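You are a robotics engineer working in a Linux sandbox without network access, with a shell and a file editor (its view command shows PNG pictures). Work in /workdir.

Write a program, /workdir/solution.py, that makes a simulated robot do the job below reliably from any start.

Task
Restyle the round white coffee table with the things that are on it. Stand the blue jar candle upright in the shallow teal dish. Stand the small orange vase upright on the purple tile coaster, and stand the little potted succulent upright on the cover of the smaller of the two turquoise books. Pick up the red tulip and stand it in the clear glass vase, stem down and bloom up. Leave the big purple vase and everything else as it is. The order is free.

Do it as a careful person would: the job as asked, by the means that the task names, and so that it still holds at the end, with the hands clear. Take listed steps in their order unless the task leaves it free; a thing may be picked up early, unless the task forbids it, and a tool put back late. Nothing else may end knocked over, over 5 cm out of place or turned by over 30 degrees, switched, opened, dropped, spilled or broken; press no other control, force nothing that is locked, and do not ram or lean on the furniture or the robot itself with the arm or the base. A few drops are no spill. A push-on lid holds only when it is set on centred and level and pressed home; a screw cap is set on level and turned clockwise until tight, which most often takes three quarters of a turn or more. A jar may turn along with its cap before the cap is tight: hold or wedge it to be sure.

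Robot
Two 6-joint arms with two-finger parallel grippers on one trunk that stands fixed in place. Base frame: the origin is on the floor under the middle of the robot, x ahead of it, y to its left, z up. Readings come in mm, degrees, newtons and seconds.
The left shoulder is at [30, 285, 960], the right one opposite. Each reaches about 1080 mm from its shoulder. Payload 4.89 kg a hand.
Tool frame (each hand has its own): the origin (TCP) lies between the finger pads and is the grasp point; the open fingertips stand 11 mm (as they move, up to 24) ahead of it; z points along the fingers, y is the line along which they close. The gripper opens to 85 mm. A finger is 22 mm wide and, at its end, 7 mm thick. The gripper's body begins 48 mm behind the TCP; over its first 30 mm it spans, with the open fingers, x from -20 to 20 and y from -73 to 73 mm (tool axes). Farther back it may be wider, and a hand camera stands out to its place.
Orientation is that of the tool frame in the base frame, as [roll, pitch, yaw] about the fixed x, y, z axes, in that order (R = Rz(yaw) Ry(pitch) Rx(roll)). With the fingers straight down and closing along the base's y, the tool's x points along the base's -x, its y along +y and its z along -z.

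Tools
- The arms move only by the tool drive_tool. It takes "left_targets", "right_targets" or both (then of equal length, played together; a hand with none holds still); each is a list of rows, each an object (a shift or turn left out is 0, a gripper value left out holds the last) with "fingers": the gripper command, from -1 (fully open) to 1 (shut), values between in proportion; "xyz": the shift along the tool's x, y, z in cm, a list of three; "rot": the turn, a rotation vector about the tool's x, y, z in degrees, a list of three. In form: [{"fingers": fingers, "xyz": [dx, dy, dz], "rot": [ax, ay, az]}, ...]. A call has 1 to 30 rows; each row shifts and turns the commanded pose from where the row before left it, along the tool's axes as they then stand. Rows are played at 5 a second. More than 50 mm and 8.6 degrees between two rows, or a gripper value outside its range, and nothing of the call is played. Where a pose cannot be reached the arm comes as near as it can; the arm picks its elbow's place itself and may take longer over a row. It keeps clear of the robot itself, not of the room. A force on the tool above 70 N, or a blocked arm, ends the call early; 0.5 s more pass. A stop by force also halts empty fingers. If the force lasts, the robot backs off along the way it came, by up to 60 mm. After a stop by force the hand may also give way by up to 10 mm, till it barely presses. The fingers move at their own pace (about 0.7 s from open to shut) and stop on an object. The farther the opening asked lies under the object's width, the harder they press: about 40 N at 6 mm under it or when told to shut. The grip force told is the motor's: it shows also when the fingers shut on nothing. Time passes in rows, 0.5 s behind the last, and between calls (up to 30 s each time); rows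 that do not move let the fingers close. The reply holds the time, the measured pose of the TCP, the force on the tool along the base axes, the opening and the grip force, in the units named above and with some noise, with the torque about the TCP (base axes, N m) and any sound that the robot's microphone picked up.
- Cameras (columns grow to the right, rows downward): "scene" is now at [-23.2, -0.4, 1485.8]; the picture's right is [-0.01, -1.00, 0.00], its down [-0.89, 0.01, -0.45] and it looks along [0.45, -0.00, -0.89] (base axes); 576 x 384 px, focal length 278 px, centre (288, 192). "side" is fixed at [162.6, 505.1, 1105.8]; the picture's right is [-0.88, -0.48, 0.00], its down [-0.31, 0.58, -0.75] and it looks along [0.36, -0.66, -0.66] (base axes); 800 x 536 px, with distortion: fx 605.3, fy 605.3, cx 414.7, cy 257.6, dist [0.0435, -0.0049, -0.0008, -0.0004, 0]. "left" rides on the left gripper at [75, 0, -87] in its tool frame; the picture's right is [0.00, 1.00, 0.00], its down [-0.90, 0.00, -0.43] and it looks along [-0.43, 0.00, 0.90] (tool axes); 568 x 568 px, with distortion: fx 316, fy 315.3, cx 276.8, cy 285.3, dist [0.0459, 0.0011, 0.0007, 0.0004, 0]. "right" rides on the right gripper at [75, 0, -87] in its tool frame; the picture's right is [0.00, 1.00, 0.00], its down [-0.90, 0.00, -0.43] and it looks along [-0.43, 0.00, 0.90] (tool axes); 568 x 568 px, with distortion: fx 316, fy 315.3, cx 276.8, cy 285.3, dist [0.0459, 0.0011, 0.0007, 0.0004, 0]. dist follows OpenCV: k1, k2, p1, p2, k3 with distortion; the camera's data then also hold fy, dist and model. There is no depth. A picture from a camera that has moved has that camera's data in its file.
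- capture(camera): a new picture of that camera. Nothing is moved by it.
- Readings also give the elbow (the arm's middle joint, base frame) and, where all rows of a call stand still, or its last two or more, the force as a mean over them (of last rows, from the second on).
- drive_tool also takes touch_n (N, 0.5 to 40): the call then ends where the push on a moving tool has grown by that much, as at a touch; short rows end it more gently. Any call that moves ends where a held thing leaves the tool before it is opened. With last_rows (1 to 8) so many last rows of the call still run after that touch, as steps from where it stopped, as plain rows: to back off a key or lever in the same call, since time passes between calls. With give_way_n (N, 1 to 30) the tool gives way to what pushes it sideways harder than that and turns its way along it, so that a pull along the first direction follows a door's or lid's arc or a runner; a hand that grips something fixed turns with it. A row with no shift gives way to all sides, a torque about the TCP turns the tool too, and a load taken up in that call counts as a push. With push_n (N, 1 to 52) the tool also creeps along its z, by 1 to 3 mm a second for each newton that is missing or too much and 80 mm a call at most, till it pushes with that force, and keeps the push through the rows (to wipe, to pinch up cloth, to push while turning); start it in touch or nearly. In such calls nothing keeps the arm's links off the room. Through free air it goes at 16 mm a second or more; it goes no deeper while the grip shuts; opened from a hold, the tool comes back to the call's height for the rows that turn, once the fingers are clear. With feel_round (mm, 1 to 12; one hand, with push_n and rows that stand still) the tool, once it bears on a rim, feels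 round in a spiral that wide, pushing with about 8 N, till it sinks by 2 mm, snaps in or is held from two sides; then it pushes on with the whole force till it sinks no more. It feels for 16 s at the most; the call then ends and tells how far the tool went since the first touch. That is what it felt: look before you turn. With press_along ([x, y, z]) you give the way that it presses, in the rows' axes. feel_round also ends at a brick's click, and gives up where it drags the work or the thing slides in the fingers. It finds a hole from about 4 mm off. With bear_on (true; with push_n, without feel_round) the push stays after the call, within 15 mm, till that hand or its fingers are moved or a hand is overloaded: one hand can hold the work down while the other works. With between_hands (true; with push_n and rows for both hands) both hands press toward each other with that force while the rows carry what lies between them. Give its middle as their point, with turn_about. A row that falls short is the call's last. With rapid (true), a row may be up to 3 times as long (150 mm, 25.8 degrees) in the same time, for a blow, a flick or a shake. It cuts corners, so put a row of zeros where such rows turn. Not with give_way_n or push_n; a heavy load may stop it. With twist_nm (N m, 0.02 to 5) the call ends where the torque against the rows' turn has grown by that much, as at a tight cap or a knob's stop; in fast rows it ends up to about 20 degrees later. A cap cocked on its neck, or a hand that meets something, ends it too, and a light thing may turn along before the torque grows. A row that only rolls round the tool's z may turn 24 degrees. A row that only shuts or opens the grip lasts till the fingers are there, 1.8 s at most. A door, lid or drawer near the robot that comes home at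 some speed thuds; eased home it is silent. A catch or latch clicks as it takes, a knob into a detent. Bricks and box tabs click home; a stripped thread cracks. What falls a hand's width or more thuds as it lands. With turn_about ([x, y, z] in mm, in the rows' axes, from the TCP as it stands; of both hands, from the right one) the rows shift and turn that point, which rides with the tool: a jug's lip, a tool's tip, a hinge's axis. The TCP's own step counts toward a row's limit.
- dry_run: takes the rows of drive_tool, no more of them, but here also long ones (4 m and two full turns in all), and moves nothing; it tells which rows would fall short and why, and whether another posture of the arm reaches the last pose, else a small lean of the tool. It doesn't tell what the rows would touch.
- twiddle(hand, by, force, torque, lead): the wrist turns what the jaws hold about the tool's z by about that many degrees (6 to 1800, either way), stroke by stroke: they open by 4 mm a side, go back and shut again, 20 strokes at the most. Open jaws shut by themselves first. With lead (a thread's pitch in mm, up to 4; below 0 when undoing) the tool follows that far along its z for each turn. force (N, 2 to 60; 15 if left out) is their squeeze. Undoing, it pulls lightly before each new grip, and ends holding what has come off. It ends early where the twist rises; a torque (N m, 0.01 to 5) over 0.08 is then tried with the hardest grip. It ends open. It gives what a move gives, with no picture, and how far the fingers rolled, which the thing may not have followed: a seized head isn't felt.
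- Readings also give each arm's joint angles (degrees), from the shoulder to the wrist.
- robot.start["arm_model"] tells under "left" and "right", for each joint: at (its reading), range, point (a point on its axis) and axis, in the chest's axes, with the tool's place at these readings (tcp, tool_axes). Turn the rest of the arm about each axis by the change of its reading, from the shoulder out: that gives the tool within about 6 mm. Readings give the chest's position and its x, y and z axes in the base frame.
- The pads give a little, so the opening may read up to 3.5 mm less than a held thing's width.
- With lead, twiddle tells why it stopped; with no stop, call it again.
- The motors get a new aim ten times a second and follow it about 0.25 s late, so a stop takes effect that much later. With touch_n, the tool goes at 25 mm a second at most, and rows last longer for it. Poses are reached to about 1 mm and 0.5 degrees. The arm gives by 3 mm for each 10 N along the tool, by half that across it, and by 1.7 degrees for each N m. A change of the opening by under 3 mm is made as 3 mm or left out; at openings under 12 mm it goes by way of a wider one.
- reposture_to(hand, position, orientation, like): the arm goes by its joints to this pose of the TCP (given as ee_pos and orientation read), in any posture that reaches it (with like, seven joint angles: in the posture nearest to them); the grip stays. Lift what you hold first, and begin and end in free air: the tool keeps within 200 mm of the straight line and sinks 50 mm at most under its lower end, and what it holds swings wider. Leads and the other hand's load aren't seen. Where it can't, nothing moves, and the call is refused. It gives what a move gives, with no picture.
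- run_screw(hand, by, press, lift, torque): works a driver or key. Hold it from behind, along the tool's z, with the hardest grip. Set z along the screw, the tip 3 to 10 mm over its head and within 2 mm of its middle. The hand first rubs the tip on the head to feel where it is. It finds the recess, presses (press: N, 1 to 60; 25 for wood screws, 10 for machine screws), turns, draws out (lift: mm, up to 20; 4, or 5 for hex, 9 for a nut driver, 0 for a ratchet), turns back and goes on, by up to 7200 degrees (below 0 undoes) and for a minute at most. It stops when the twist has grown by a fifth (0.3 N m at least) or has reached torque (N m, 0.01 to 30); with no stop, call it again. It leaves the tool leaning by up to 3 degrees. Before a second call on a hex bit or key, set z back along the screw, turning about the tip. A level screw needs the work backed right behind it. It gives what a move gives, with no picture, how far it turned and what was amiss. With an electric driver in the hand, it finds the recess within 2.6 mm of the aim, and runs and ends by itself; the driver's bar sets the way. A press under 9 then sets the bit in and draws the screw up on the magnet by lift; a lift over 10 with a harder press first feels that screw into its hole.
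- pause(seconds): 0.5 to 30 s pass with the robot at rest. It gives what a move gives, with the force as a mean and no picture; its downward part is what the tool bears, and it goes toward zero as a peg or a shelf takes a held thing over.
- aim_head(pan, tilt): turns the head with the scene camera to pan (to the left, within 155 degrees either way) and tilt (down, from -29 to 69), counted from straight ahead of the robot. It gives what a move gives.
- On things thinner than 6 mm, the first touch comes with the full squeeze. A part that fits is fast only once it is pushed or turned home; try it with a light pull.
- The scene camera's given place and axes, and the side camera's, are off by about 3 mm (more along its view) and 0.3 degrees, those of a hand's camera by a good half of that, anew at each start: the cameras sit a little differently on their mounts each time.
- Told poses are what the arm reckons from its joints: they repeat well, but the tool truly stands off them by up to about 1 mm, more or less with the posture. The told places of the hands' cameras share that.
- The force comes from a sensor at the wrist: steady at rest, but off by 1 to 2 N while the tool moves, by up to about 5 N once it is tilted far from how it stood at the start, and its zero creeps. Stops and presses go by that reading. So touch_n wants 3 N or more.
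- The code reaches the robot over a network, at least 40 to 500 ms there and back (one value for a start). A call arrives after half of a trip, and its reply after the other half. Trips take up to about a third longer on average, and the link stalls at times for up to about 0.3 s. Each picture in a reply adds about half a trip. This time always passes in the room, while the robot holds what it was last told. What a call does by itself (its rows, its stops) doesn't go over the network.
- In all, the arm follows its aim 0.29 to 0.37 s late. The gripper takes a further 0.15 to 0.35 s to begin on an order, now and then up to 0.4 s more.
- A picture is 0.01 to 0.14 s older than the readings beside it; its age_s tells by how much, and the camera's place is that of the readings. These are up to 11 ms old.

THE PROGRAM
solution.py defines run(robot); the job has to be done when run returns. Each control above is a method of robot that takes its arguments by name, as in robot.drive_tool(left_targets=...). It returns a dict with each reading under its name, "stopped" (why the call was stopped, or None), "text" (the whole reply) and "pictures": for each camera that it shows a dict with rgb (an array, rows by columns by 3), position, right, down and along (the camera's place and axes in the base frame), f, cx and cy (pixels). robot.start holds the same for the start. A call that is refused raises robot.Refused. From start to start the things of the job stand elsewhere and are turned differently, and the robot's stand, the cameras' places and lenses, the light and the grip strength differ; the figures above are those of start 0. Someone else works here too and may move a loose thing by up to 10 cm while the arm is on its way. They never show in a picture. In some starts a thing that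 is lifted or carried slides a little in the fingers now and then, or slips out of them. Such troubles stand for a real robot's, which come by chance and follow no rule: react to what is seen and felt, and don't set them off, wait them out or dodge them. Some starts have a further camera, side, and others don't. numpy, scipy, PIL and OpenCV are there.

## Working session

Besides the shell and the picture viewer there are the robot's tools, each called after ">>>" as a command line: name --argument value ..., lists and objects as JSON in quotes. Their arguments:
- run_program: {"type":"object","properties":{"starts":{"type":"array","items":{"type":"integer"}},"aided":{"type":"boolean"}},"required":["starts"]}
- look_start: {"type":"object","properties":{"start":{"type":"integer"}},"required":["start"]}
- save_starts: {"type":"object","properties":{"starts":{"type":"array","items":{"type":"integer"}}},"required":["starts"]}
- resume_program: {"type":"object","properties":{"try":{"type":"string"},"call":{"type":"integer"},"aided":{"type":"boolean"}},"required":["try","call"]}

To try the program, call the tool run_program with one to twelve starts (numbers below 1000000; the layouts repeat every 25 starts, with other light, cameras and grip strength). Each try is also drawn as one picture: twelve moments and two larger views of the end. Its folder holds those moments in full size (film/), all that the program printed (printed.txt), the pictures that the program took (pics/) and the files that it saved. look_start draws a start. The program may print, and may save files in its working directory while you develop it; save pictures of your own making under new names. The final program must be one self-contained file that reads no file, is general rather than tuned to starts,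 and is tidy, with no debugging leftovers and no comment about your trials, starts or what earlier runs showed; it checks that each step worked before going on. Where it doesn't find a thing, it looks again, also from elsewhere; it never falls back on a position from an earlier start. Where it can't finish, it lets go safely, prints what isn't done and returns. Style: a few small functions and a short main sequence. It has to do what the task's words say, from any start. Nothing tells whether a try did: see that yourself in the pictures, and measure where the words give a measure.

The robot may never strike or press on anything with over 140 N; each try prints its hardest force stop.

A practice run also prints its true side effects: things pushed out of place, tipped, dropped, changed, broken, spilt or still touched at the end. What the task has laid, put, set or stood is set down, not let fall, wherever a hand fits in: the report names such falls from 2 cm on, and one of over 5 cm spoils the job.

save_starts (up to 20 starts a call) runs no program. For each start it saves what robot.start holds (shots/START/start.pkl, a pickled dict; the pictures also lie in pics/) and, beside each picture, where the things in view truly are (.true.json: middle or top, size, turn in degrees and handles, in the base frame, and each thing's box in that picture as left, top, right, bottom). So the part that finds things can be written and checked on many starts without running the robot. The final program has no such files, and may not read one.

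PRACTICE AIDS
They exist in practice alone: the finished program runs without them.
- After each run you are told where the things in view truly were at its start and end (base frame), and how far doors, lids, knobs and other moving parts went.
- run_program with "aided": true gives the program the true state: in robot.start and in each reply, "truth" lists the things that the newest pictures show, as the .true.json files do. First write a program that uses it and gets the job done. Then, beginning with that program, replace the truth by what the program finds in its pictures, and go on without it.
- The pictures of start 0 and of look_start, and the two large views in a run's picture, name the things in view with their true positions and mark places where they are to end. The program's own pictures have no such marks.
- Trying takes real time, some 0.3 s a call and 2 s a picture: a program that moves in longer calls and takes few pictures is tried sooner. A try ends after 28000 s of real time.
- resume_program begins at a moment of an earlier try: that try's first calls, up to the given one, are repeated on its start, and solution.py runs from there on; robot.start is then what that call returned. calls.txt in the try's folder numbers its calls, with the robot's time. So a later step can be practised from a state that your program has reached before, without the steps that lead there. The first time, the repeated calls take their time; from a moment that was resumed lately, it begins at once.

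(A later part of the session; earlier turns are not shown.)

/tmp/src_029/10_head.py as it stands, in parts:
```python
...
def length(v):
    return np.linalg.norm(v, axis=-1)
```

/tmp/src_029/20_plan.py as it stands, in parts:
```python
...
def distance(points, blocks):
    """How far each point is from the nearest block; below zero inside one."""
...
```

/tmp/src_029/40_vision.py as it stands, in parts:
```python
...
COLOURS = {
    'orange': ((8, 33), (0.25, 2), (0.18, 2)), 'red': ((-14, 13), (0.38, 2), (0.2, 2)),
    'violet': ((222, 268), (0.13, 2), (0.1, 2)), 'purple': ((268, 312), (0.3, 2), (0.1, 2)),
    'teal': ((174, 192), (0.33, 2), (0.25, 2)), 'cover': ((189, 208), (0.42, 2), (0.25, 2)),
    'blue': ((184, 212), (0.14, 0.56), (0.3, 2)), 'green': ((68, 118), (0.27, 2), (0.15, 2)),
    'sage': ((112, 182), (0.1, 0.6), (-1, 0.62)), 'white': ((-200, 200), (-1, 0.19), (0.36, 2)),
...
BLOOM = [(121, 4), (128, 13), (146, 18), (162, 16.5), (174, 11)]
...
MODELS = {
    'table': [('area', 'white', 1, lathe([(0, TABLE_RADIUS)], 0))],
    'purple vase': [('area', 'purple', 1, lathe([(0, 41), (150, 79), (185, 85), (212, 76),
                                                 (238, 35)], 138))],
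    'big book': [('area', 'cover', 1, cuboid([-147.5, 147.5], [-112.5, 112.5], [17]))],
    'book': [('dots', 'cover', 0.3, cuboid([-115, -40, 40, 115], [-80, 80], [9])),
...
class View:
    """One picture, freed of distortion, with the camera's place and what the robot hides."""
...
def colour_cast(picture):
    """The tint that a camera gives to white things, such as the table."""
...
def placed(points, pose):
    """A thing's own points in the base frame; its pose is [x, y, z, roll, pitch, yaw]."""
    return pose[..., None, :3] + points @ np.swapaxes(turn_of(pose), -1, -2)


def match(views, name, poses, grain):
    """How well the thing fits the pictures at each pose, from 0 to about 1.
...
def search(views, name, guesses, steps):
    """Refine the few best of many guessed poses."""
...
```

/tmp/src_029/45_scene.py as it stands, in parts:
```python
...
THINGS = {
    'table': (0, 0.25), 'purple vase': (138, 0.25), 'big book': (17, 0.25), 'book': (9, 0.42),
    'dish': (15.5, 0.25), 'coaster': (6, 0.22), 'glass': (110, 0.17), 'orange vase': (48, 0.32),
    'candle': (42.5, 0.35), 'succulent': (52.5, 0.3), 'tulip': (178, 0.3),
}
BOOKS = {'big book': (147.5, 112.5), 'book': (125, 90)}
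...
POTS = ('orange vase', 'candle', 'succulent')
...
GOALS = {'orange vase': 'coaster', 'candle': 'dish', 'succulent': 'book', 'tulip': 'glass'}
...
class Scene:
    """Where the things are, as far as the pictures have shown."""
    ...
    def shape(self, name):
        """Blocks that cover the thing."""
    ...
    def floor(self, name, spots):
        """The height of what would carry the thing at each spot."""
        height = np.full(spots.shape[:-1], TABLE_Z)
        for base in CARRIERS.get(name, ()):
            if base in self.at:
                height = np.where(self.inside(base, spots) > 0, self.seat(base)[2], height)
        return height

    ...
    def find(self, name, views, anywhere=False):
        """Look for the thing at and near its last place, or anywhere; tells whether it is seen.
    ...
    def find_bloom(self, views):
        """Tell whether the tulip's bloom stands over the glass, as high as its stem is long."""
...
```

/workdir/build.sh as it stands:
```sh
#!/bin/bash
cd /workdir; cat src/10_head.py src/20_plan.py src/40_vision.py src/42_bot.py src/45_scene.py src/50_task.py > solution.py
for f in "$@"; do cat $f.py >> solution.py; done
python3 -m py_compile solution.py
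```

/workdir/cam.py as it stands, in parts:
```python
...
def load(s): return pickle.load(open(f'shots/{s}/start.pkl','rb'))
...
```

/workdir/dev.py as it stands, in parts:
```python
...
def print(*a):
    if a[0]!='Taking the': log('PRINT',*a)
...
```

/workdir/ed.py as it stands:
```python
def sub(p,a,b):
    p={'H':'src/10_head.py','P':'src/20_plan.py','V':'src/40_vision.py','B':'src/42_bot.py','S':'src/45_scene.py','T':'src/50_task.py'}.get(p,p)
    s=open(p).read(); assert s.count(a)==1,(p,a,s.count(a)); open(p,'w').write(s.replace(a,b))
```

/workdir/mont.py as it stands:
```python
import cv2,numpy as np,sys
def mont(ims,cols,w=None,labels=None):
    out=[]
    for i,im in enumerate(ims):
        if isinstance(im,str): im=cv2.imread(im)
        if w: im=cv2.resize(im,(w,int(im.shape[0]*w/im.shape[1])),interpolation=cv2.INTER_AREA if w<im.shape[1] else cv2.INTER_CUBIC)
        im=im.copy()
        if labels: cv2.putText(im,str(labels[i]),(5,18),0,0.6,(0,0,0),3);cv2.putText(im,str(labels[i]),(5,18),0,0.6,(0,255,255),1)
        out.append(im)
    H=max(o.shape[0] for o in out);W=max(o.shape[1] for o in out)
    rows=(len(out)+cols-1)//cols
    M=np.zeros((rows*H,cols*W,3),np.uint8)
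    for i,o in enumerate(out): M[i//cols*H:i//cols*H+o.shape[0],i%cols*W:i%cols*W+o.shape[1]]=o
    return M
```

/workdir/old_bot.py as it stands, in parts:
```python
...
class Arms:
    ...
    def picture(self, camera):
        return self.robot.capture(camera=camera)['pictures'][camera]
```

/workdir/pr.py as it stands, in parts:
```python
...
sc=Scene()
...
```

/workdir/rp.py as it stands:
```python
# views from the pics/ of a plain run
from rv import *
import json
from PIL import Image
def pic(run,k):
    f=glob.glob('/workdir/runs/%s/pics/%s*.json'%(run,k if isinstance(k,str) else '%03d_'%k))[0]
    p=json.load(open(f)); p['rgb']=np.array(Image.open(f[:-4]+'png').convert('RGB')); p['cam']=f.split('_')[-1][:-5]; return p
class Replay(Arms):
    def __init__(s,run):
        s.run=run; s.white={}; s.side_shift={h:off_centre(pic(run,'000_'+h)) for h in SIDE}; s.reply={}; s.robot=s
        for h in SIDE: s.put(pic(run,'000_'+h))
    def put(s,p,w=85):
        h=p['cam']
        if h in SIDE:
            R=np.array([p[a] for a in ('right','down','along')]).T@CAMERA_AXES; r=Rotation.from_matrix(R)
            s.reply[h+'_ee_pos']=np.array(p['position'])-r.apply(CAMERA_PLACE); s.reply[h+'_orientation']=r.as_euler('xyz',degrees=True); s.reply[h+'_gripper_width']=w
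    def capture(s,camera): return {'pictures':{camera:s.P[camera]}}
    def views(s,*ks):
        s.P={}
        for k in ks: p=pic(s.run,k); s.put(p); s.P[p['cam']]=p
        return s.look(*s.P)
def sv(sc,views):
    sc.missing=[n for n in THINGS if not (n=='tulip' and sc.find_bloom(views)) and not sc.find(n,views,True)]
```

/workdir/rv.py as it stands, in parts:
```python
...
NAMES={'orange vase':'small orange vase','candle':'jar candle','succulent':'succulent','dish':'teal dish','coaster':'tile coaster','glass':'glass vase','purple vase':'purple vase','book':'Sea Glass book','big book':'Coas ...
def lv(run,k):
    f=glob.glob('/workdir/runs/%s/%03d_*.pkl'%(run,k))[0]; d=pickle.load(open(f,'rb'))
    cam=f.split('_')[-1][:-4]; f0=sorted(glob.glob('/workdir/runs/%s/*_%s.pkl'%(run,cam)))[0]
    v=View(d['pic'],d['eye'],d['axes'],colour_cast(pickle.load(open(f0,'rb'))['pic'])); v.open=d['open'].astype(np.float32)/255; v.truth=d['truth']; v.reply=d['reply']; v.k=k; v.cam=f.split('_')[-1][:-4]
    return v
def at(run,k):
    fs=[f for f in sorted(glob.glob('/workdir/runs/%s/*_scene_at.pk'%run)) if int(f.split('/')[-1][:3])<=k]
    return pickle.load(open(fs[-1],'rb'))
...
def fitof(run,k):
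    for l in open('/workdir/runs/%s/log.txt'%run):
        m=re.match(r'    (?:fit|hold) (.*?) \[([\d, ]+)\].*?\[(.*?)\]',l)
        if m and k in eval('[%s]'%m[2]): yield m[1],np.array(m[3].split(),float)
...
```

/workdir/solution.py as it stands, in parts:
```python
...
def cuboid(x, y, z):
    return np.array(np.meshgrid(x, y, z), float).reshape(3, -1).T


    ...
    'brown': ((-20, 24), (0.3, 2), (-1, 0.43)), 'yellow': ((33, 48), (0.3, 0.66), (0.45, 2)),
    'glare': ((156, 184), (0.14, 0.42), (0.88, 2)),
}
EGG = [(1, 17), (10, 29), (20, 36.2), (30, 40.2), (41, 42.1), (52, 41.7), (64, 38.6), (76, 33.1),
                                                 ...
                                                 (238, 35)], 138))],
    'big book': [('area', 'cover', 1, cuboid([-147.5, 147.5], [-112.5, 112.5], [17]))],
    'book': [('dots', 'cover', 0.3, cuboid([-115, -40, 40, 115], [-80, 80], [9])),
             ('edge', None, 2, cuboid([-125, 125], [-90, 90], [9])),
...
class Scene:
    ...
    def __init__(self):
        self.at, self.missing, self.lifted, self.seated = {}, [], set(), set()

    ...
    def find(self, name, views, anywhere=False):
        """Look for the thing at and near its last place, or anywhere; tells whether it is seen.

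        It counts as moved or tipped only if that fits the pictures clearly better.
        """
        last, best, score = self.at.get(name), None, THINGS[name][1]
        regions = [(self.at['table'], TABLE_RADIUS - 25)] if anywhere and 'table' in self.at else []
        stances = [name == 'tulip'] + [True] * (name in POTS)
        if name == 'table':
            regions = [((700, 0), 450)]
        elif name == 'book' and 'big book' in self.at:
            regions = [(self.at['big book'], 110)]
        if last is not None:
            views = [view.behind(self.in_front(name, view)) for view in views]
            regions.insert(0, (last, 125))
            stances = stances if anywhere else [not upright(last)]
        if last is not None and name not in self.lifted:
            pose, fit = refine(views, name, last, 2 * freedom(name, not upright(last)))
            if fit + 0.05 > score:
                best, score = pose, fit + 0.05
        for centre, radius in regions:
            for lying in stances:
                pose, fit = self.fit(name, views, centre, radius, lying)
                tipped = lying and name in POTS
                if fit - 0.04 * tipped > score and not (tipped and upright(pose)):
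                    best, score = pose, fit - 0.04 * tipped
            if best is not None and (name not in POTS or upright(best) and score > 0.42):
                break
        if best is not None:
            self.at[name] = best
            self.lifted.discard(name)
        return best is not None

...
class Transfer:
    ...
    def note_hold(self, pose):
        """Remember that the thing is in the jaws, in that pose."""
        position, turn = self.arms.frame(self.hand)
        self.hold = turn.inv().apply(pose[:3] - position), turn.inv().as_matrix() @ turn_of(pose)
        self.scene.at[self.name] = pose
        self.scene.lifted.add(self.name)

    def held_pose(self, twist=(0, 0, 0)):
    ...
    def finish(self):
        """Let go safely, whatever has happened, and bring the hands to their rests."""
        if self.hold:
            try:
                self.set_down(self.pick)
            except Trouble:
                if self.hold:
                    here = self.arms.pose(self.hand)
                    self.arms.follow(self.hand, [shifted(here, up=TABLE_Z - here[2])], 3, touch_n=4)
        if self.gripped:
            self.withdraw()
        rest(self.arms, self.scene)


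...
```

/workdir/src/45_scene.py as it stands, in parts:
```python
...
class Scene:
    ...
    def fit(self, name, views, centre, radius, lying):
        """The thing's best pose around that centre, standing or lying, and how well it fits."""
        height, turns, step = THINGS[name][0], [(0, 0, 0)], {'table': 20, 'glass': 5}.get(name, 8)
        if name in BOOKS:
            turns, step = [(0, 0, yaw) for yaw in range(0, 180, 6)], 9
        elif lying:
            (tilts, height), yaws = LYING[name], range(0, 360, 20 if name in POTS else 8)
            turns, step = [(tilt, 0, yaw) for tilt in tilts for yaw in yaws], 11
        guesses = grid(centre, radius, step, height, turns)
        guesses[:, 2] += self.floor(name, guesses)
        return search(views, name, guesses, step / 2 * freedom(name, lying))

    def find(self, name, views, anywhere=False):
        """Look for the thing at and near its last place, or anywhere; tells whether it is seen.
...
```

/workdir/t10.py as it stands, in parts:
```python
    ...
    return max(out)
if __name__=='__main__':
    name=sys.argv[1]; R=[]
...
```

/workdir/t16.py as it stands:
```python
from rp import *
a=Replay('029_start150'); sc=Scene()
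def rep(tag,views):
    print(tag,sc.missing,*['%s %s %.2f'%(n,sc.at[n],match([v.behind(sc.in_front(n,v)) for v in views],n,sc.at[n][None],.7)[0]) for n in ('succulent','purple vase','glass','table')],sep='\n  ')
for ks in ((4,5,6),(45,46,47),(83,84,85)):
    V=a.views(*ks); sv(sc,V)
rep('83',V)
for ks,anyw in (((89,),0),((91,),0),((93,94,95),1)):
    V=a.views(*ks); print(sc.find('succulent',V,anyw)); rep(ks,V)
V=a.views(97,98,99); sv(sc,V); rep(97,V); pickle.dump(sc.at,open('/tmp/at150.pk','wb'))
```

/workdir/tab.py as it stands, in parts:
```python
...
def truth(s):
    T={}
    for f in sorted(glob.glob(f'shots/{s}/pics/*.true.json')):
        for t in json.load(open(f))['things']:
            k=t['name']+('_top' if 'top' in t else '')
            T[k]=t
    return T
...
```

```bash
cd /workdir && cat > t19.py <<'EOF'
from rp import *
def new(p,q=90):
    px=p['rgb'].reshape(-1,3).astype(float); px=px[px.max(1)<250]; w=px.min(1); px=px[w>=np.percentile(w,q)]+1
    return np.median(px/px.mean(1,keepdims=True),0),np.median(px.mean(1))
seen={}; R=[]
for d in sorted(glob.glob('runs/*_start*'),reverse=True):
    s=int(d.split('start')[1]); fs=sorted(glob.glob(d+'/pics/00[1-9]_*.json'))[:3]
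    if s in seen or int(d[5:8])<9 or len(fs)<3 or len({f.split('_')[-1] for f in fs})<3: continue
    seen[s]=d
    for f in fs:
        p=pic(d[5:],f.split('/')[-1][:-5]); o=colour_cast(p); n,b=new(p); clip=(p['rgb'].max(-1)>=250).mean()
        R.append((abs(n-o).max(),abs(n-1).max(),b,clip,s,p['cam'],o*100,n*100,f))
print(len(seen),len(R))
for key,lab in ((lambda r:-r[0],'diff'),(lambda r:-r[1],'cast'),(lambda r:r[2],'dark'),(lambda r:-r[3],'clip')):
    print(lab)
    for r in sorted(R,key=key)[:7]: print('  %.3f %.3f %.0f %.2f'%r[:4],*r[4:8])
print(np.percentile([r[1] for r in R],[50,90,97,99])*100)
ims=[]; L=[]
for key in (lambda r:-r[1],lambda r:r[2],lambda r:-r[3]):
    for r in sorted(R,key=key)[:5]: ims.append(r[-1][:-4]+'png'); L.append('%s %s'%r[4:6])
cv2.imwrite('v/ext.png',mont(ims,5,330,L))
EOF
python3 t19.py
```

```text
97 291
diff
  0.210 0.239 184 0.11 150 right [103.  101.6  95.9] [123.9  94.   82.2]
  0.011 0.015 206 0.19 122 left [ 97.9  99.7 102.5] [ 99.   99.5 101.5]
  0.009 0.016 207 0.09 116 right [ 98.4  99.3 102.5] [ 99.3  99.1 101.6]
  0.009 0.014 206 0.06 66 right [100.6  99.1 100.6] [101.4  98.9  99.8]
  0.007 0.046 207 0.17 104 left [ 94.9  99.8 105.3] [ 95.5 100.  104.6]
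  0.007 0.019 227 0.01 55 scene [ 98.9  99.4 101.5] [ 98.3  99.8 101.9]
  0.006 0.031 199 0.06 9 right [ 97.   99.4 103.6] [ 97.6  99.4 103.1]
cast
  0.210 0.239 184 0.11 150 right [103.  101.6  95.9] [123.9  94.   82.2]
  0.005 0.117 191 0.17 88 scene [ 87.9 101.  111. ] [ 88.3 101.2 110.5]
  0.004 0.079 210 0.00 20 scene [ 92.3 100.  107.4] [ 92.1 100.4 107.5]
  0.004 0.072 216 0.13 110 left [ 92.7  99.7 107.6] [ 93.   99.8 107.2]
  0.001 0.066 209 0.05 76 right [106.5  98.8  94.9] [106.6  98.7  94.8]
  0.002 0.059 217 0.02 75 left [106.   98.3  95.6] [105.9  98.5  95.7]
  0.001 0.056 214 0.00 7 left [ 97.4  96.8 105.7] [ 97.4  97.  105.6]
dark
  0.001 0.015 181 0.00 82 right [ 98.8  99.7 101.6] [ 98.9  99.6 101.5]
  0.002 0.021 182 0.00 110 right [ 98.1  99.8 102.2] [ 98.1  99.8 102.1]
  0.210 0.239 184 0.11 150 right [103.  101.6  95.9] [123.9  94.   82.2]
  0.001 0.014 186 0.00 96 left [101.3  99.1  99.5] [101.4  99.1  99.5]
  0.005 0.117 191 0.17 88 scene [ 87.9 101.  111. ] [ 88.3 101.2 110.5]
  0.006 0.019 197 0.06 59 right [101.3  98.6 100.3] [101.9  98.4  99.7]
  0.003 0.016 198 0.00 123 right [102.   99.   99.2] [101.6  99.   99.5]
clip
  0.011 0.015 206 0.19 122 left [ 97.9  99.7 102.5] [ 99.   99.5 101.5]
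  0.005 0.117 191 0.17 88 scene [ 87.9 101.  111. ] [ 88.3 101.2 110.5]
  0.007 0.046 207 0.17 104 left [ 94.9  99.8 105.3] [ 95.5 100.  104.6]
  0.002 0.011 217 0.16 50 left [ 99.   99.7 101.3] [ 99.1  99.8 101.1]
  0.001 0.020 221 0.16 102 left [101.9  99.8  98.2] [102.   99.9  98. ]
  0.002 0.017 213 0.15 108 scene [101.9  99.2  98.9] [101.7  99.4  98.9]
  0.001 0.028 226 0.14 82 scene [ 97.3 100.  102.6] [ 97.2 100.  102.6]
[1.6 4.  5.2 7.3]
```

View /workdir/v/ext.png

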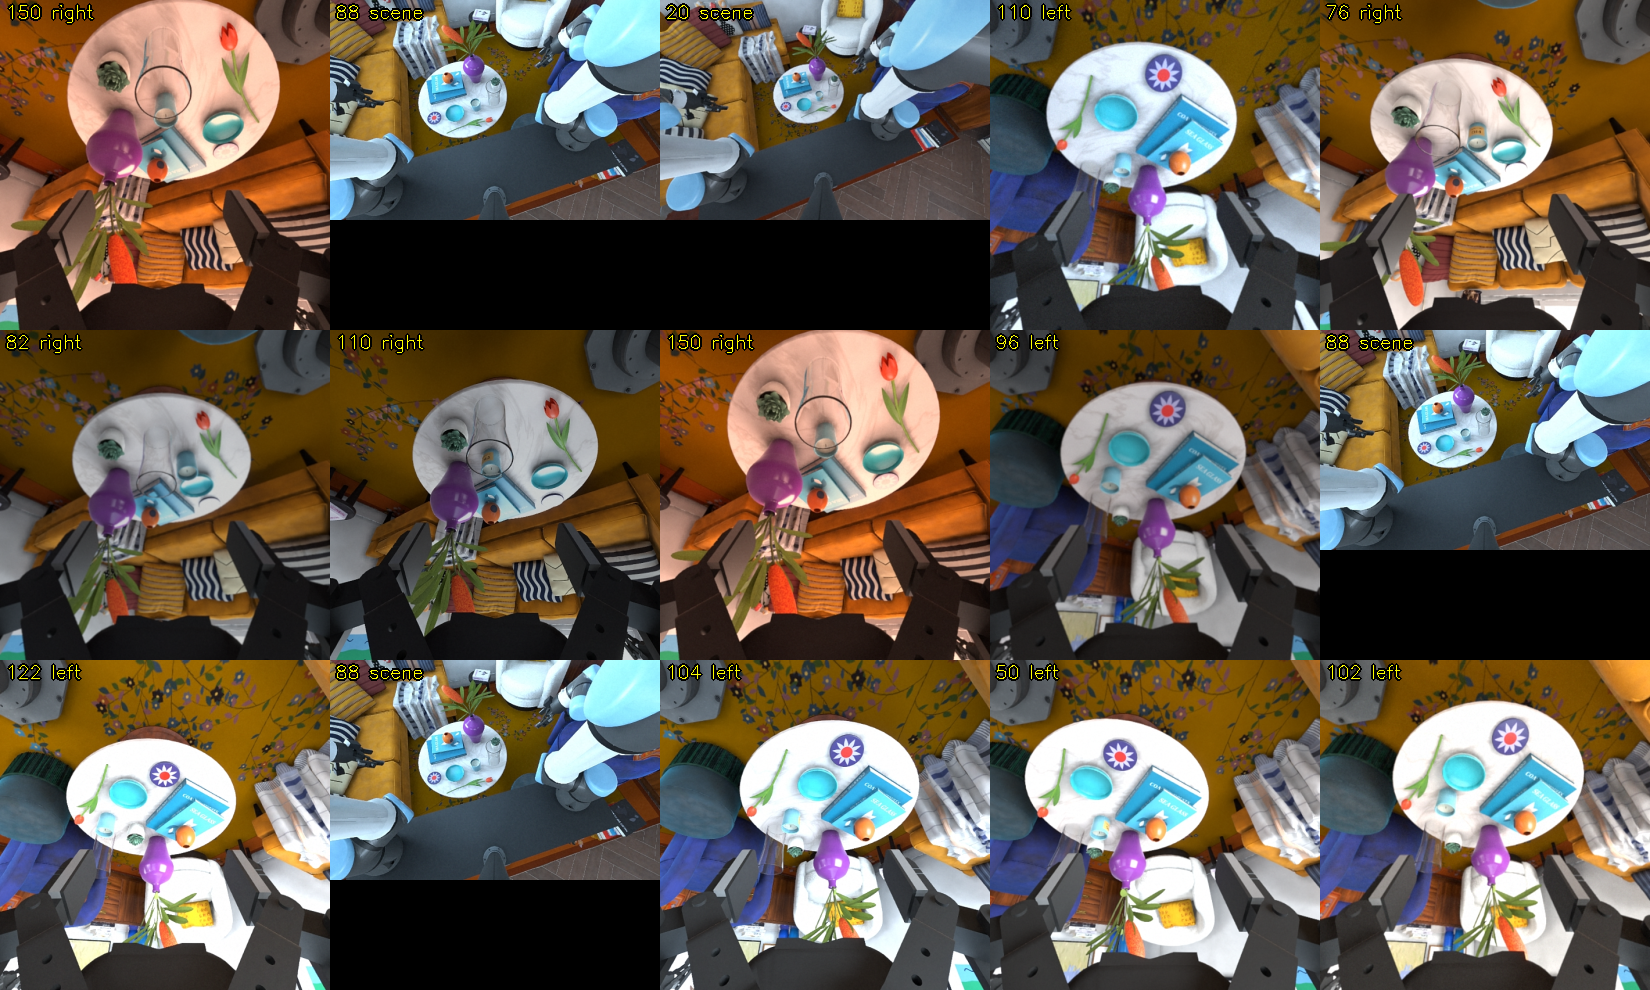

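```bash
cd /workdir && python3 - <<'EOF'
from ed import sub
sub('V','''    """The tint that a camera gives to white things, such as the table."""
    pixels = picture['rgb'].reshape(-1, 3).astype(float)
    top = pixels.max(1)
    whitish = (90 < top) & (top < 250) & (pixels.min(1) > 0.72 * top)
    pixels = np.vstack([pixels[whitish], np.ones(3)])
    return np.median(pixels / pixels.mean(1, keepdims=True), 0)
''','''    """The tint that a camera gives to the palest things in view, such as the table."""
    pixels = picture['rgb'].reshape(-1, 3) + 1.0
    weakest = pixels.min(1) * (pixels.max(1) < 250)
    pixels = pixels[weakest >= np.percentile(weakest, 90)]
    return np.median(pixels / pixels.mean(1, keepdims=True), 0)
''')
EOF
cat > dg.py <<'EOF'
# perception under degraded cameras
from rv import *
def degrade(rgb,kind):
    x=rgb.astype(np.float32); rng=np.random.default_rng(1)
    G={'none':1,'dark':.62,'vdark':.45,'bright':1.3,'pink':(1.25,.95,.8),'blue':(.78,1,1.25),'green':(.88,1.15,.9),'magenta':(1.1,.85,1.12)}
    if kind in G: x=x*np.float32(G[kind])
    if kind=='blur': x=cv2.GaussianBlur(x,(0,0),1.6)
    if kind=='noise': x=x+rng.normal(0,11,x.shape)
    if kind=='desat': m=x.mean(-1,keepdims=True); x=m+.7*(x-m)
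    if kind=='sat': m=x.mean(-1,keepdims=True); x=m+1.3*(x-m)
    return np.clip(x,0,255).astype(np.uint8)
KINDS='none dark vdark bright pink blue green magenta blur noise desat sat'.split()
def dv(run,k,kind):
    f=glob.glob('/workdir/runs/%s/%03d_*.pkl'%(run,k))[0]; d=pickle.load(open(f,'rb'))
    cam=f.split('_')[-1][:-4]; f0=sorted(glob.glob('/workdir/runs/%s/*_%s.pkl'%(run,cam)))[0]
    p0=dict(pickle.load(open(f0,'rb'))['pic']); p0['rgb']=degrade(p0['rgb'],kind); p=dict(d['pic']); p['rgb']=degrade(p['rgb'],kind)
    v=View(p,d['eye'],d['axes'],colour_cast(p0)); v.open=d['open'].astype(np.float32)/255; v.truth=d['truth']; v.cam=cam; return v
def err(v,name,pose):
    return (placed(np.array([[11.,0,0]]),pose)[0] if name=='tulip' else pose[:3])-v.truth[NAMES[name]]['centre']
def closeups(runs):
    for d in runs:
        L=open(d+'/log.txt').read().split('\n')
        for i,l in enumerate(L):
            m=re.match(r'    fit (orange vase|candle|succulent|tulip) \[(\d+)\] \[(.*?)\] .*err \[(.*?)\]',l)
            if m and length(np.array(m[4].split(),float))<6.5 and 'NOTF' not in l: yield d[5:],m[1],int(m[2]),np.array(m[3].split(),float)
if __name__=='__main__':
    C=list(closeups(sorted(glob.glob('runs/027_*'))[:int(sys.argv[1])]))
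    for kind in sys.argv[2:] or KINDS:
        R={n:[] for n in GOALS}; rng=np.random.default_rng(0)
        for run,name,k,pose in C:
            v=dv(run,k,kind); sc=Scene(); sc.at=at(run,k); sc.at[name]=pose+np.r_[rng.normal(0,2,2),0,0,0,0]
            ok=sc.find(name,[v]); R[name].append((ok,length(err(v,name,sc.at[name])),match([v],name,sc.at[name][None],3)[0]))
        print('%-8s'%kind,*['%s n%d miss%d big%d s%.2f/%.2f |'%(n[:4],len(r),(r[:,0]==0).sum(),(r[:,1]>8).sum(),r[:,2].min(),np.median(r[:,2])) for n,r in ((n,np.array(r)) for n,r in R.items())],flush=True)
EOF
export OMP_NUM_THREADS=1 OPENBLAS_NUM_THREADS=1; (timeout 560 python3 dg.py 6 none dark vdark bright pink blue > /tmp/a.txt 2>&1 & timeout 560 python3 dg.py 6 green magenta blur noise desat sat > /tmp/b.txt 2>&1; wait); cat /tmp/a.txt /tmp/b.txt
```

```text
none     oran n18 miss0 big0 s0.56/0.67 | cand n27 miss0 big0 s0.56/0.67 | succ n20 miss0 big0 s0.54/0.59 | tuli n18 miss0 big0 s0.58/0.61 |
dark     oran n18 miss0 big0 s0.52/0.63 | cand n27 miss1 big0 s0.43/0.56 | succ n20 miss0 big0 s0.47/0.53 | tuli n18 miss0 big0 s0.57/0.60 |
vdark    oran n18 miss0 big0 s0.49/0.60 | cand n27 miss10 big0 s0.27/0.43 | succ n20 miss0 big0 s0.42/0.48 | tuli n18 miss0 big0 s0.57/0.59 |
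bright   oran n18 miss0 big0 s0.49/0.58 | cand n27 miss2 big0 s0.26/0.64 | succ n20 miss0 big1 s0.49/0.58 | tuli n18 miss0 big0 s0.51/0.57 |
pink     oran n18 miss0 big0 s0.50/0.59 | cand n27 miss0 big0 s0.51/0.64 | succ n20 miss0 big0 s0.54/0.59 | tuli n18 miss0 big0 s0.53/0.58 |
blue     oran n18 miss0 big0 s0.55/0.67 | cand n27 miss2 big0 s0.28/0.60 | succ n20 miss0 big0 s0.54/0.60 | tuli n18 miss0 big0 s0.58/0.61 |
green    oran n18 miss0 big0 s0.56/0.67 | cand n27 miss0 big0 s0.52/0.65 | succ n20 miss0 big0 s0.54/0.58 | tuli n18 miss0 big0 s0.58/0.61 |
magenta  oran n18 miss0 big0 s0.52/0.66 | cand n27 miss2 big0 s0.34/0.65 | succ n20 miss0 big0 s0.54/0.59 | tuli n18 miss0 big0 s0.57/0.60 |
blur     oran n18 miss0 big0 s0.56/0.67 | cand n27 miss0 big0 s0.55/0.66 | succ n20 miss0 big0 s0.54/0.59 | tuli n18 miss0 big0 s0.58/0.60 |
noise    oran n18 miss0 big0 s0.55/0.66 | cand n27 miss0 big0 s0.55/0.64 | succ n20 miss0 big0 s0.50/0.54 | tuli n18 miss0 big0 s0.56/0.59 |
desat    oran n18 miss0 big0 s0.55/0.65 | cand n27 miss0 big0 s0.47/0.63 | succ n20 miss0 big0 s0.53/0.58 | tuli n18 miss0 big0 s0.56/0.58 |
sat      oran n18 miss0 big0 s0.55/0.67 | cand n27 miss0 big0 s0.59/0.68 | succ n20 miss0 big1 s0.54/0.60 | tuli n18 miss0 big0 s0.57/0.61 |
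```

```bash
cd /workdir && python3 - <<'EOF'
from ed import sub
sub('V','''def colour_cast(picture):
    """The tint that a camera gives to the palest things in view, such as the table."""
    pixels = picture['rgb'].reshape(-1, 3) + 1.0
    weakest = pixels.min(1) * (pixels.max(1) < 250)
    pixels = pixels[weakest >= np.percentile(weakest, 90)]
    return np.median(pixels / pixels.mean(1, keepdims=True), 0)
''','''def colour_cast(picture):
    """How a camera tints and dims the palest things in view, such as the table."""
    pixels = picture['rgb'].reshape(-1, 3) + 1.0
    level = min(np.percentile(pixels.mean(1), 95) / 210, 1)
    weakest = pixels.min(1) * (pixels.max(1) < 250)
    pixels = pixels[weakest >= np.percentile(weakest, 90)]
    return level * np.median(pixels / pixels.mean(1, keepdims=True), 0)
''')
EOF
cat > dg2.py <<'EOF'
# first survey under degraded cameras (all three at once)
from dg import *
runs=[d[5:] for d in sorted(glob.glob('runs/027_*'))][:int(sys.argv[1])]
for kind in sys.argv[2:]:
    out=[]; low={}
    for run in runs:
        V=[dv(run,k,kind) for k in (1,2,3)]; sc=Scene()
        for n in THINGS:
            if n=='tulip' and sc.find_bloom(V): out.append(run[-3:]+' BLOOM')
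            ok=sc.find(n,V,True)
            if not ok: out.append('%s %s missing'%(run[-3:],n)); continue
            low[n]=min(low.get(n,9),match(V,n,sc.at[n][None],.7)[0]-THINGS[n][1])
            if NAMES.get(n) in V[2].truth and length(err(V[2],n,sc.at[n]))>13: out.append('%s %s %s'%(run[-3:],n,err(V[2],n,sc.at[n])))
    print(kind,' '.join('%s %.2f'%(n[:4],s) for n,s in low.items()),out,flush=True)
EOF
export OMP_NUM_THREADS=1 OPENBLAS_NUM_THREADS=1; ( (python3 dg.py 6 none dark vdark; python3 dg2.py 6 none dark vdark bright pink) > /tmp/a.txt 2>&1 & python3 dg2.py 6 blue green magenta blur noise desat sat > /tmp/b.txt 2>&1; wait); cat /tmp/a.txt /tmp/b.txt
```

```text
Still running in the background as job /tmp/bash_jobs.1000/a148e74df6b6 (pid 11306).
```

```bash
cat /tmp/a.txt /tmp/b.txt
```

```text
none     oran n18 miss0 big0 s0.56/0.67 | cand n27 miss0 big0 s0.56/0.67 | succ n20 miss0 big0 s0.54/0.59 | tuli n18 miss0 big0 s0.58/0.61 |
dark     oran n18 miss0 big0 s0.54/0.66 | cand n27 miss0 big0 s0.46/0.63 | succ n20 miss0 big0 s0.53/0.58 | tuli n18 miss0 big0 s0.58/0.60 |
vdark    oran n18 miss0 big0 s0.54/0.66 | cand n27 miss0 big0 s0.46/0.63 | succ n20 miss0 big0 s0.53/0.58 | tuli n18 miss0 big0 s0.58/0.61 |
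none tabl 0.17 purp 0.22 big  0.12 book 0.11 dish 0.39 coas 0.24 glas 0.13 oran 0.29 cand 0.18 succ 0.21 tuli 0.15 []
dark tabl 0.16 purp 0.22 big  0.12 book 0.09 dish 0.36 coas 0.24 glas 0.12 oran 0.29 cand 0.17 succ 0.19 tuli 0.13 []
vdark tabl 0.16 purp 0.22 big  0.12 book 0.09 dish 0.35 coas 0.24 glas 0.12 oran 0.29 cand 0.17 succ 0.19 tuli 0.13 []
bright tabl 0.18 purp 0.22 book 0.04 dish 0.28 coas 0.20 glas 0.12 oran 0.19 cand 0.14 succ 0.13 tuli 0.06 big  0.05 ['104 big book missing', '104 book [-68.7  33.6 -34. ]', '112 book [ 2.8 44.5  0. ]', '116 big book missing', '116 book [-63.6  31.1 -34. ]']
pink tabl 0.06 purp 0.12 big  0.09 book 0.09 dish 0.39 coas 0.13 glas 0.12 oran 0.24 cand 0.15 succ 0.18 tuli 0.12 []
blue tabl 0.06 purp 0.21 big  0.02 book 0.05 dish 0.19 coas 0.20 glas 0.12 oran 0.29 cand 0.14 succ 0.21 tuli 0.14 ['112 book [-31.9  81.1   0. ]']
green tabl 0.16 purp 0.21 big  0.12 book 0.11 dish 0.39 coas 0.24 glas 0.13 oran 0.29 cand 0.18 succ 0.21 tuli 0.14 []
magenta tabl 0.17 purp 0.22 big  0.10 book 0.10 dish 0.32 coas 0.22 glas 0.13 oran 0.27 cand 0.17 succ 0.21 tuli 0.14 []
blur tabl 0.18 purp 0.19 big  0.11 book 0.03 dish 0.37 coas 0.23 glas 0.01 oran 0.21 cand 0.13 succ 0.17 tuli 0.07 []
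noise tabl 0.17 purp 0.19 big  0.11 book 0.12 dish 0.31 coas 0.23 glas 0.09 oran 0.28 cand 0.15 succ 0.21 tuli 0.14 []
desat tabl 0.20 purp 0.08 big  0.05 book 0.08 dish 0.30 coas 0.19 glas 0.11 oran 0.28 cand 0.14 succ 0.21 tuli 0.03 []
sat tabl 0.15 purp 0.28 big  0.13 book 0.12 dish 0.42 coas 0.27 glas 0.14 oran 0.29 cand 0.20 succ 0.21 tuli 0.20 []
```

```bash
cd /workdir && python3 - <<'EOF'
from ed import sub
sub('S','''        guesses[:, 2] += self.floor(name, guesses)
''','''        guesses[:, 2] += self.floor(name, guesses)
        for other in {*POTS, 'glass', 'purple vase'} & set(self.at) - {name} if name in POTS else ():
            guesses = guesses[distance(guesses[:, :3], self.shape(other)) > 15]
''')
EOF
cat > dg3.py <<'EOF'
# books only, under degraded cameras; variant 1 = with bleached colour
from dg import *
var=int(sys.argv[1])
if var:
    COLOURS['cyan']=((176,189),(0.3,2),(0.93,2))
    for n in BOOKS: MODELS[n][0]=(MODELS[n][0][0],'cover or cyan')+MODELS[n][0][2:]
runs=[d[5:] for d in sorted(glob.glob('runs/027_*'))]
for kind,cams in (('none','slr'),('bright','slr'),('bright','l'),('blue','slr'),('blue','l')):
    out=[]; low={}
    for run in runs:
        V=[dv(run,k,kind if c in cams else 'none') for k,c in zip((1,2,3),'slr')]; sc=Scene(); sc.at['table']=at(run,3)['table']
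        for n in BOOKS:
            ok=sc.find(n,V,True)
            if not ok: out.append('%s %s missing'%(run[-3:],n)); continue
            low[n]=min(low.get(n,9),match(V,n,sc.at[n][None],.7)[0]-THINGS[n][1])
            if NAMES.get(n) in V[2].truth and length(err(V[2],n,sc.at[n]))>13: out.append('%s %s %s'%(run[-3:],n,err(V[2],n,sc.at[n])))
    print(var,kind,cams,' '.join('%s %.2f'%(n[:4],s) for n,s in low.items()),out,flush=True)
EOF
export OMP_NUM_THREADS=1 OPENBLAS_NUM_THREADS=1; (timeout 570 python3 dg3.py 0 > /tmp/a.txt 2>&1 & timeout 570 python3 dg3.py 1 > /tmp/b.txt 2>&1; wait); cat /tmp/a.txt /tmp/b.txt
```

```text
0 none slr big  0.12 book 0.11 []
0 bright slr book 0.04 big  0.01 ['104 big book missing', '104 book [-68.6  33.5 -34. ]', '112 book [ 2.8 44.5  0. ]', '116 big book missing', '116 book [-60.7 -17.5 -34. ]']
0 bright l big  0.03 book 0.09 []
0 blue slr big  0.02 book 0.05 ['112 book [-32.4  80.6   0. ]']
0 blue l big  0.05 book 0.10 []
1 none slr big  0.12 book 0.12 []
1 bright slr big  0.07 book 0.10 []
1 bright l big  0.11 book 0.10 []
1 blue slr big  0.02 book 0.05 ['112 book [-32.4  80.6   0. ]']
1 blue l big  0.05 book 0.10 []
```

```bash
cd /workdir && python3 - <<'EOF'
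from ed import sub
sub('V',"""    'glare': ((156, 184), (0.14, 0.42), (0.88, 2)),
""","""    'glare': ((156, 184), (0.14, 0.42), (0.88, 2)), 'cyan': ((176, 189), (0.3, 2), (0.93, 2)),
""")
sub('V',"""[('area', 'cover', 1, cuboid([-147.5""","""[('area', 'cover or cyan', 1, cuboid([-147.5""")
sub('V',"""[('dots', 'cover', 0.3,""","""[('dots', 'cover or cyan', 0.3,""")
sub('S','''        for other in {*POTS, 'glass', 'purple vase'} & set(self.at) - {name} if name in POTS else ():
            guesses = guesses[distance(guesses[:, :3], self.shape(other)) > 15]
''','''        if name in POTS:
            for other in {*POTS, 'glass', 'purple vase'} & set(self.at) - {name}:
                guesses = guesses[distance(guesses[:, :3], self.shape(other)) > 15]
''')
sub('S',"self.at, self.missing, self.lifted, self.seated =","self.at, self.missing, self.handled, self.seated =")
sub('S',"name not in self.lifted:","name not in self.handled:")
sub('S',"self.lifted.discard(name)","self.handled.discard(name)")
sub('S',"""        It counts as moved or tipped only if that fits the pictures clearly better.
""","""        Unless it has just been handled, it counts as moved only if that fits clearly better.
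""")
sub('T',"""        self.scene.lifted.add(self.name)
""","")
sub('T','''        """Let go safely, whatever has happened, and bring the hands to their rests."""
''','''        """Let go safely, whatever has happened, and bring the hands to their rests."""
        self.scene.handled.add(self.name)
''')
EOF
grep -n lifted src/*.py; ./build.sh; awk 'length>100' solution.py; python3 t16.py 2>&1 | grep -E "succ|True|False|^[(0-9]"
```

```text
83
  succulent [ 626.2 -361.   454.5    0.     0.     0. ] 0.53
True
(89,)
  succulent [ 628.8 -362.9  454.5    0.     0.     0. ] 0.38
True
(91,)
  succulent [ 706.3 -332.   454.5    0.     0.     0. ] 0.41
True
(93, 94, 95)
  succulent [ 706.  -331.3  454.5    0.     0.     0. ] 0.42
97
  succulent [ 705.1 -328.   454.5    0.     0.     0. ] 0.52
```

```bash
cd /workdir; cat > t20.py <<'EOF'
from rv import *
import json
F={}
for f in glob.glob('shots/*/pics/000_*.png')+glob.glob('runs/*/pics/000_*.png'):
    s=int(re.search(r'(?:shots/|start)(\d+)',f)[1]); c=f.split('_')[-1][:-4]
    if c!='side': F[s,c]=f
R=[]
for (s,c),f in F.items():
    im=cv2.imread(f); g=im.astype(np.float32).mean(-1); w=colour_cast({'rgb':im[...,::-1]})
    hi=g-cv2.GaussianBlur(g,(0,0),1); mid=cv2.GaussianBlur(g,(0,0),1)-cv2.GaussianBlur(g,(0,0),3)
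    R.append((np.percentile(abs(hi),99)/np.percentile(abs(mid),99),np.median(abs(hi)),abs(w/w.mean()-1).max(),np.percentile(g,95),(g>250).mean(),s,c,f))
print(len(R)); ims=[];L=[]
for lab,key in (('blur',lambda r:r[0]),('noise',lambda r:-r[1]),('cast',lambda r:-r[2]),('dark',lambda r:r[3]),('clip',lambda r:-r[4])):
    top=sorted([r for r in R if r[6]!='scene'],key=key)[:5]; print(lab,[(r[5],r[6],round(float(abs(key(r))),2)) for r in top],'median',abs(np.median([key(r) for r in R if r[6]!='scene'])),'scene',[(r[5],round(float(abs(key(r))),2)) for r in sorted([r for r in R if r[6]=='scene'],key=key)[:4]])
    for r in top[:2]: ims.append(r[-1]); L.append('%s %s %s'%(lab,r[5],r[6]))
cv2.imwrite('v/ext.png',mont(ims,5,380,L))
EOF
python3 t20.py
```

```text
438
blur [(64, 'right', 0.35), (23, 'left', 0.35), (119, 'left', 0.35), (146, 'right', 0.35), (55, 'right', 0.36)] median 0.5195734 scene [(35, 0.68), (89, 0.72), (27, 0.72), (1015, 0.73)]
noise [(108, 'left', 1.41), (144, 'left', 1.4), (1, 'right', 1.39), (73, 'left', 1.39), (51, 'left', 1.39)] median 0.7755289 scene [(94, 1.79), (151, 1.75), (77, 1.73), (86, 1.73)]
cast [(150, 'right', 0.24), (110, 'left', 0.08), (1010, 'left', 0.07), (76, 'right', 0.07), (75, 'left', 0.06)] median 0.017114551462427352 scene [(88, 0.12), (27, 0.09), (20, 0.08), (1003, 0.06)]
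dark [(110, 'right', 156.67), (82, 'right', 178.33), (1014, 'right', 182.67), (94, 'right', 183.67), (123, 'right', 186.0)] median 224.83334 scene [(61, 204.33), (1008, 208.0), (100, 208.67), (32, 209.33)]
clip [(104, 'left', 0.2), (116, 'right', 0.16), (8, 'right', 0.15), (13, 'left', 0.14), (31, 'left', 0.12)] median 0.002107716722872446 scene [(108, 0.11), (124, 0.1), (1018, 0.1), (56, 0.09)]
```

View /workdir/v/ext.png

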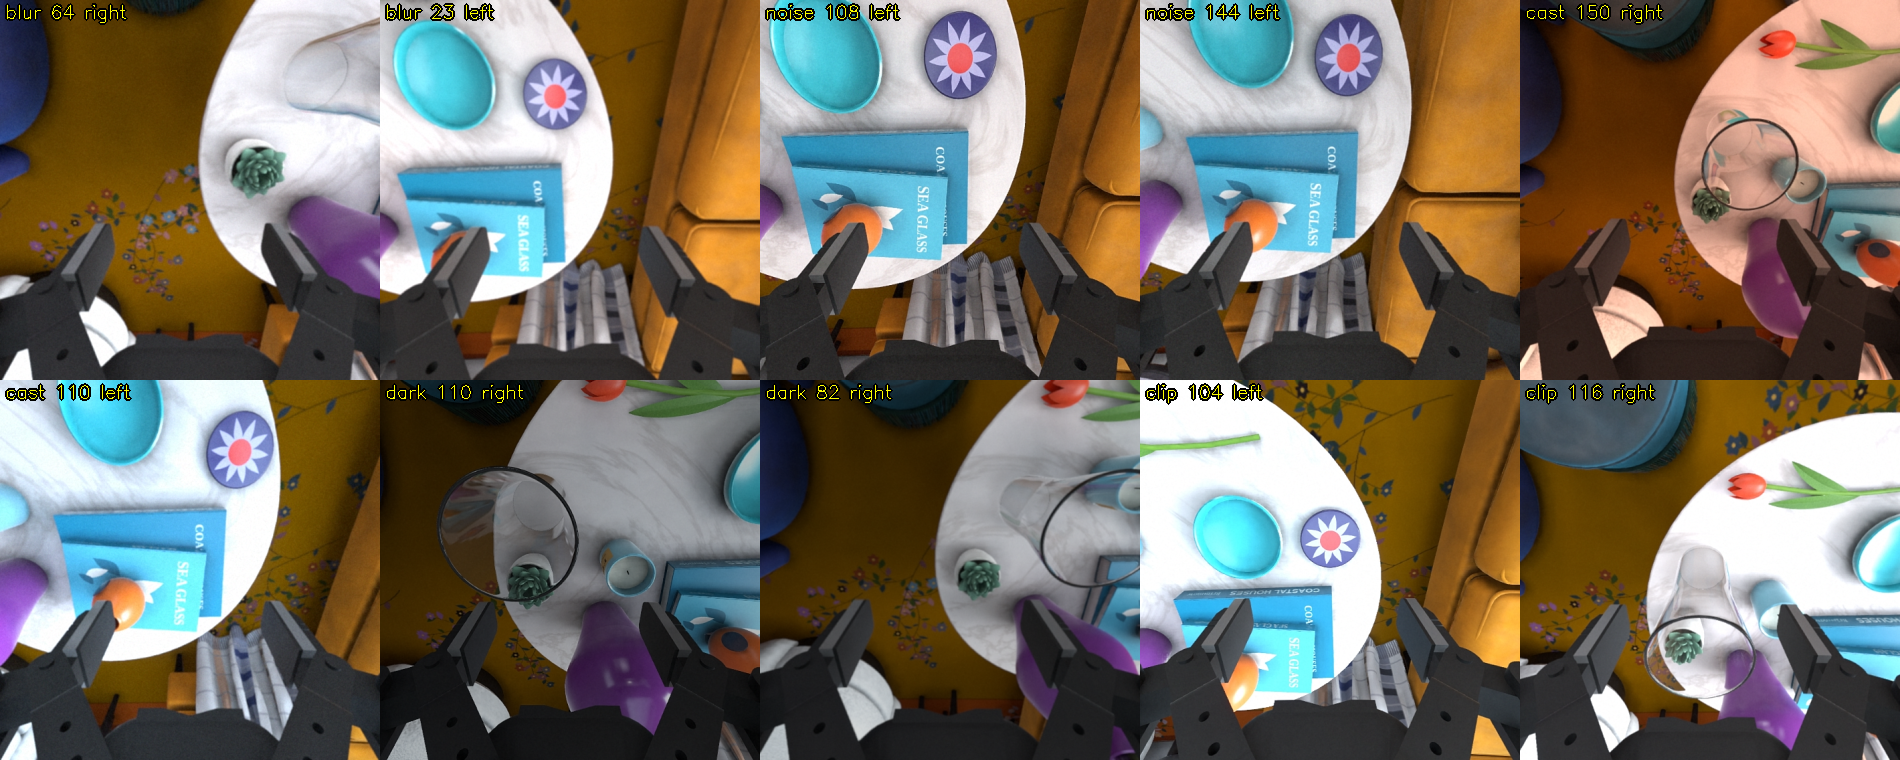

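```bash
cd /workdir && ./build.sh dev && tail -3 solution.py | cut -c1-80
```

```text
    try: _run(_R(robot))
    except Exception: log(_tb.format_exc()); raise
    finally: log('END real %.0f cpu %.0f'%(_tm.time()-t0,_tm.process_time()))
```

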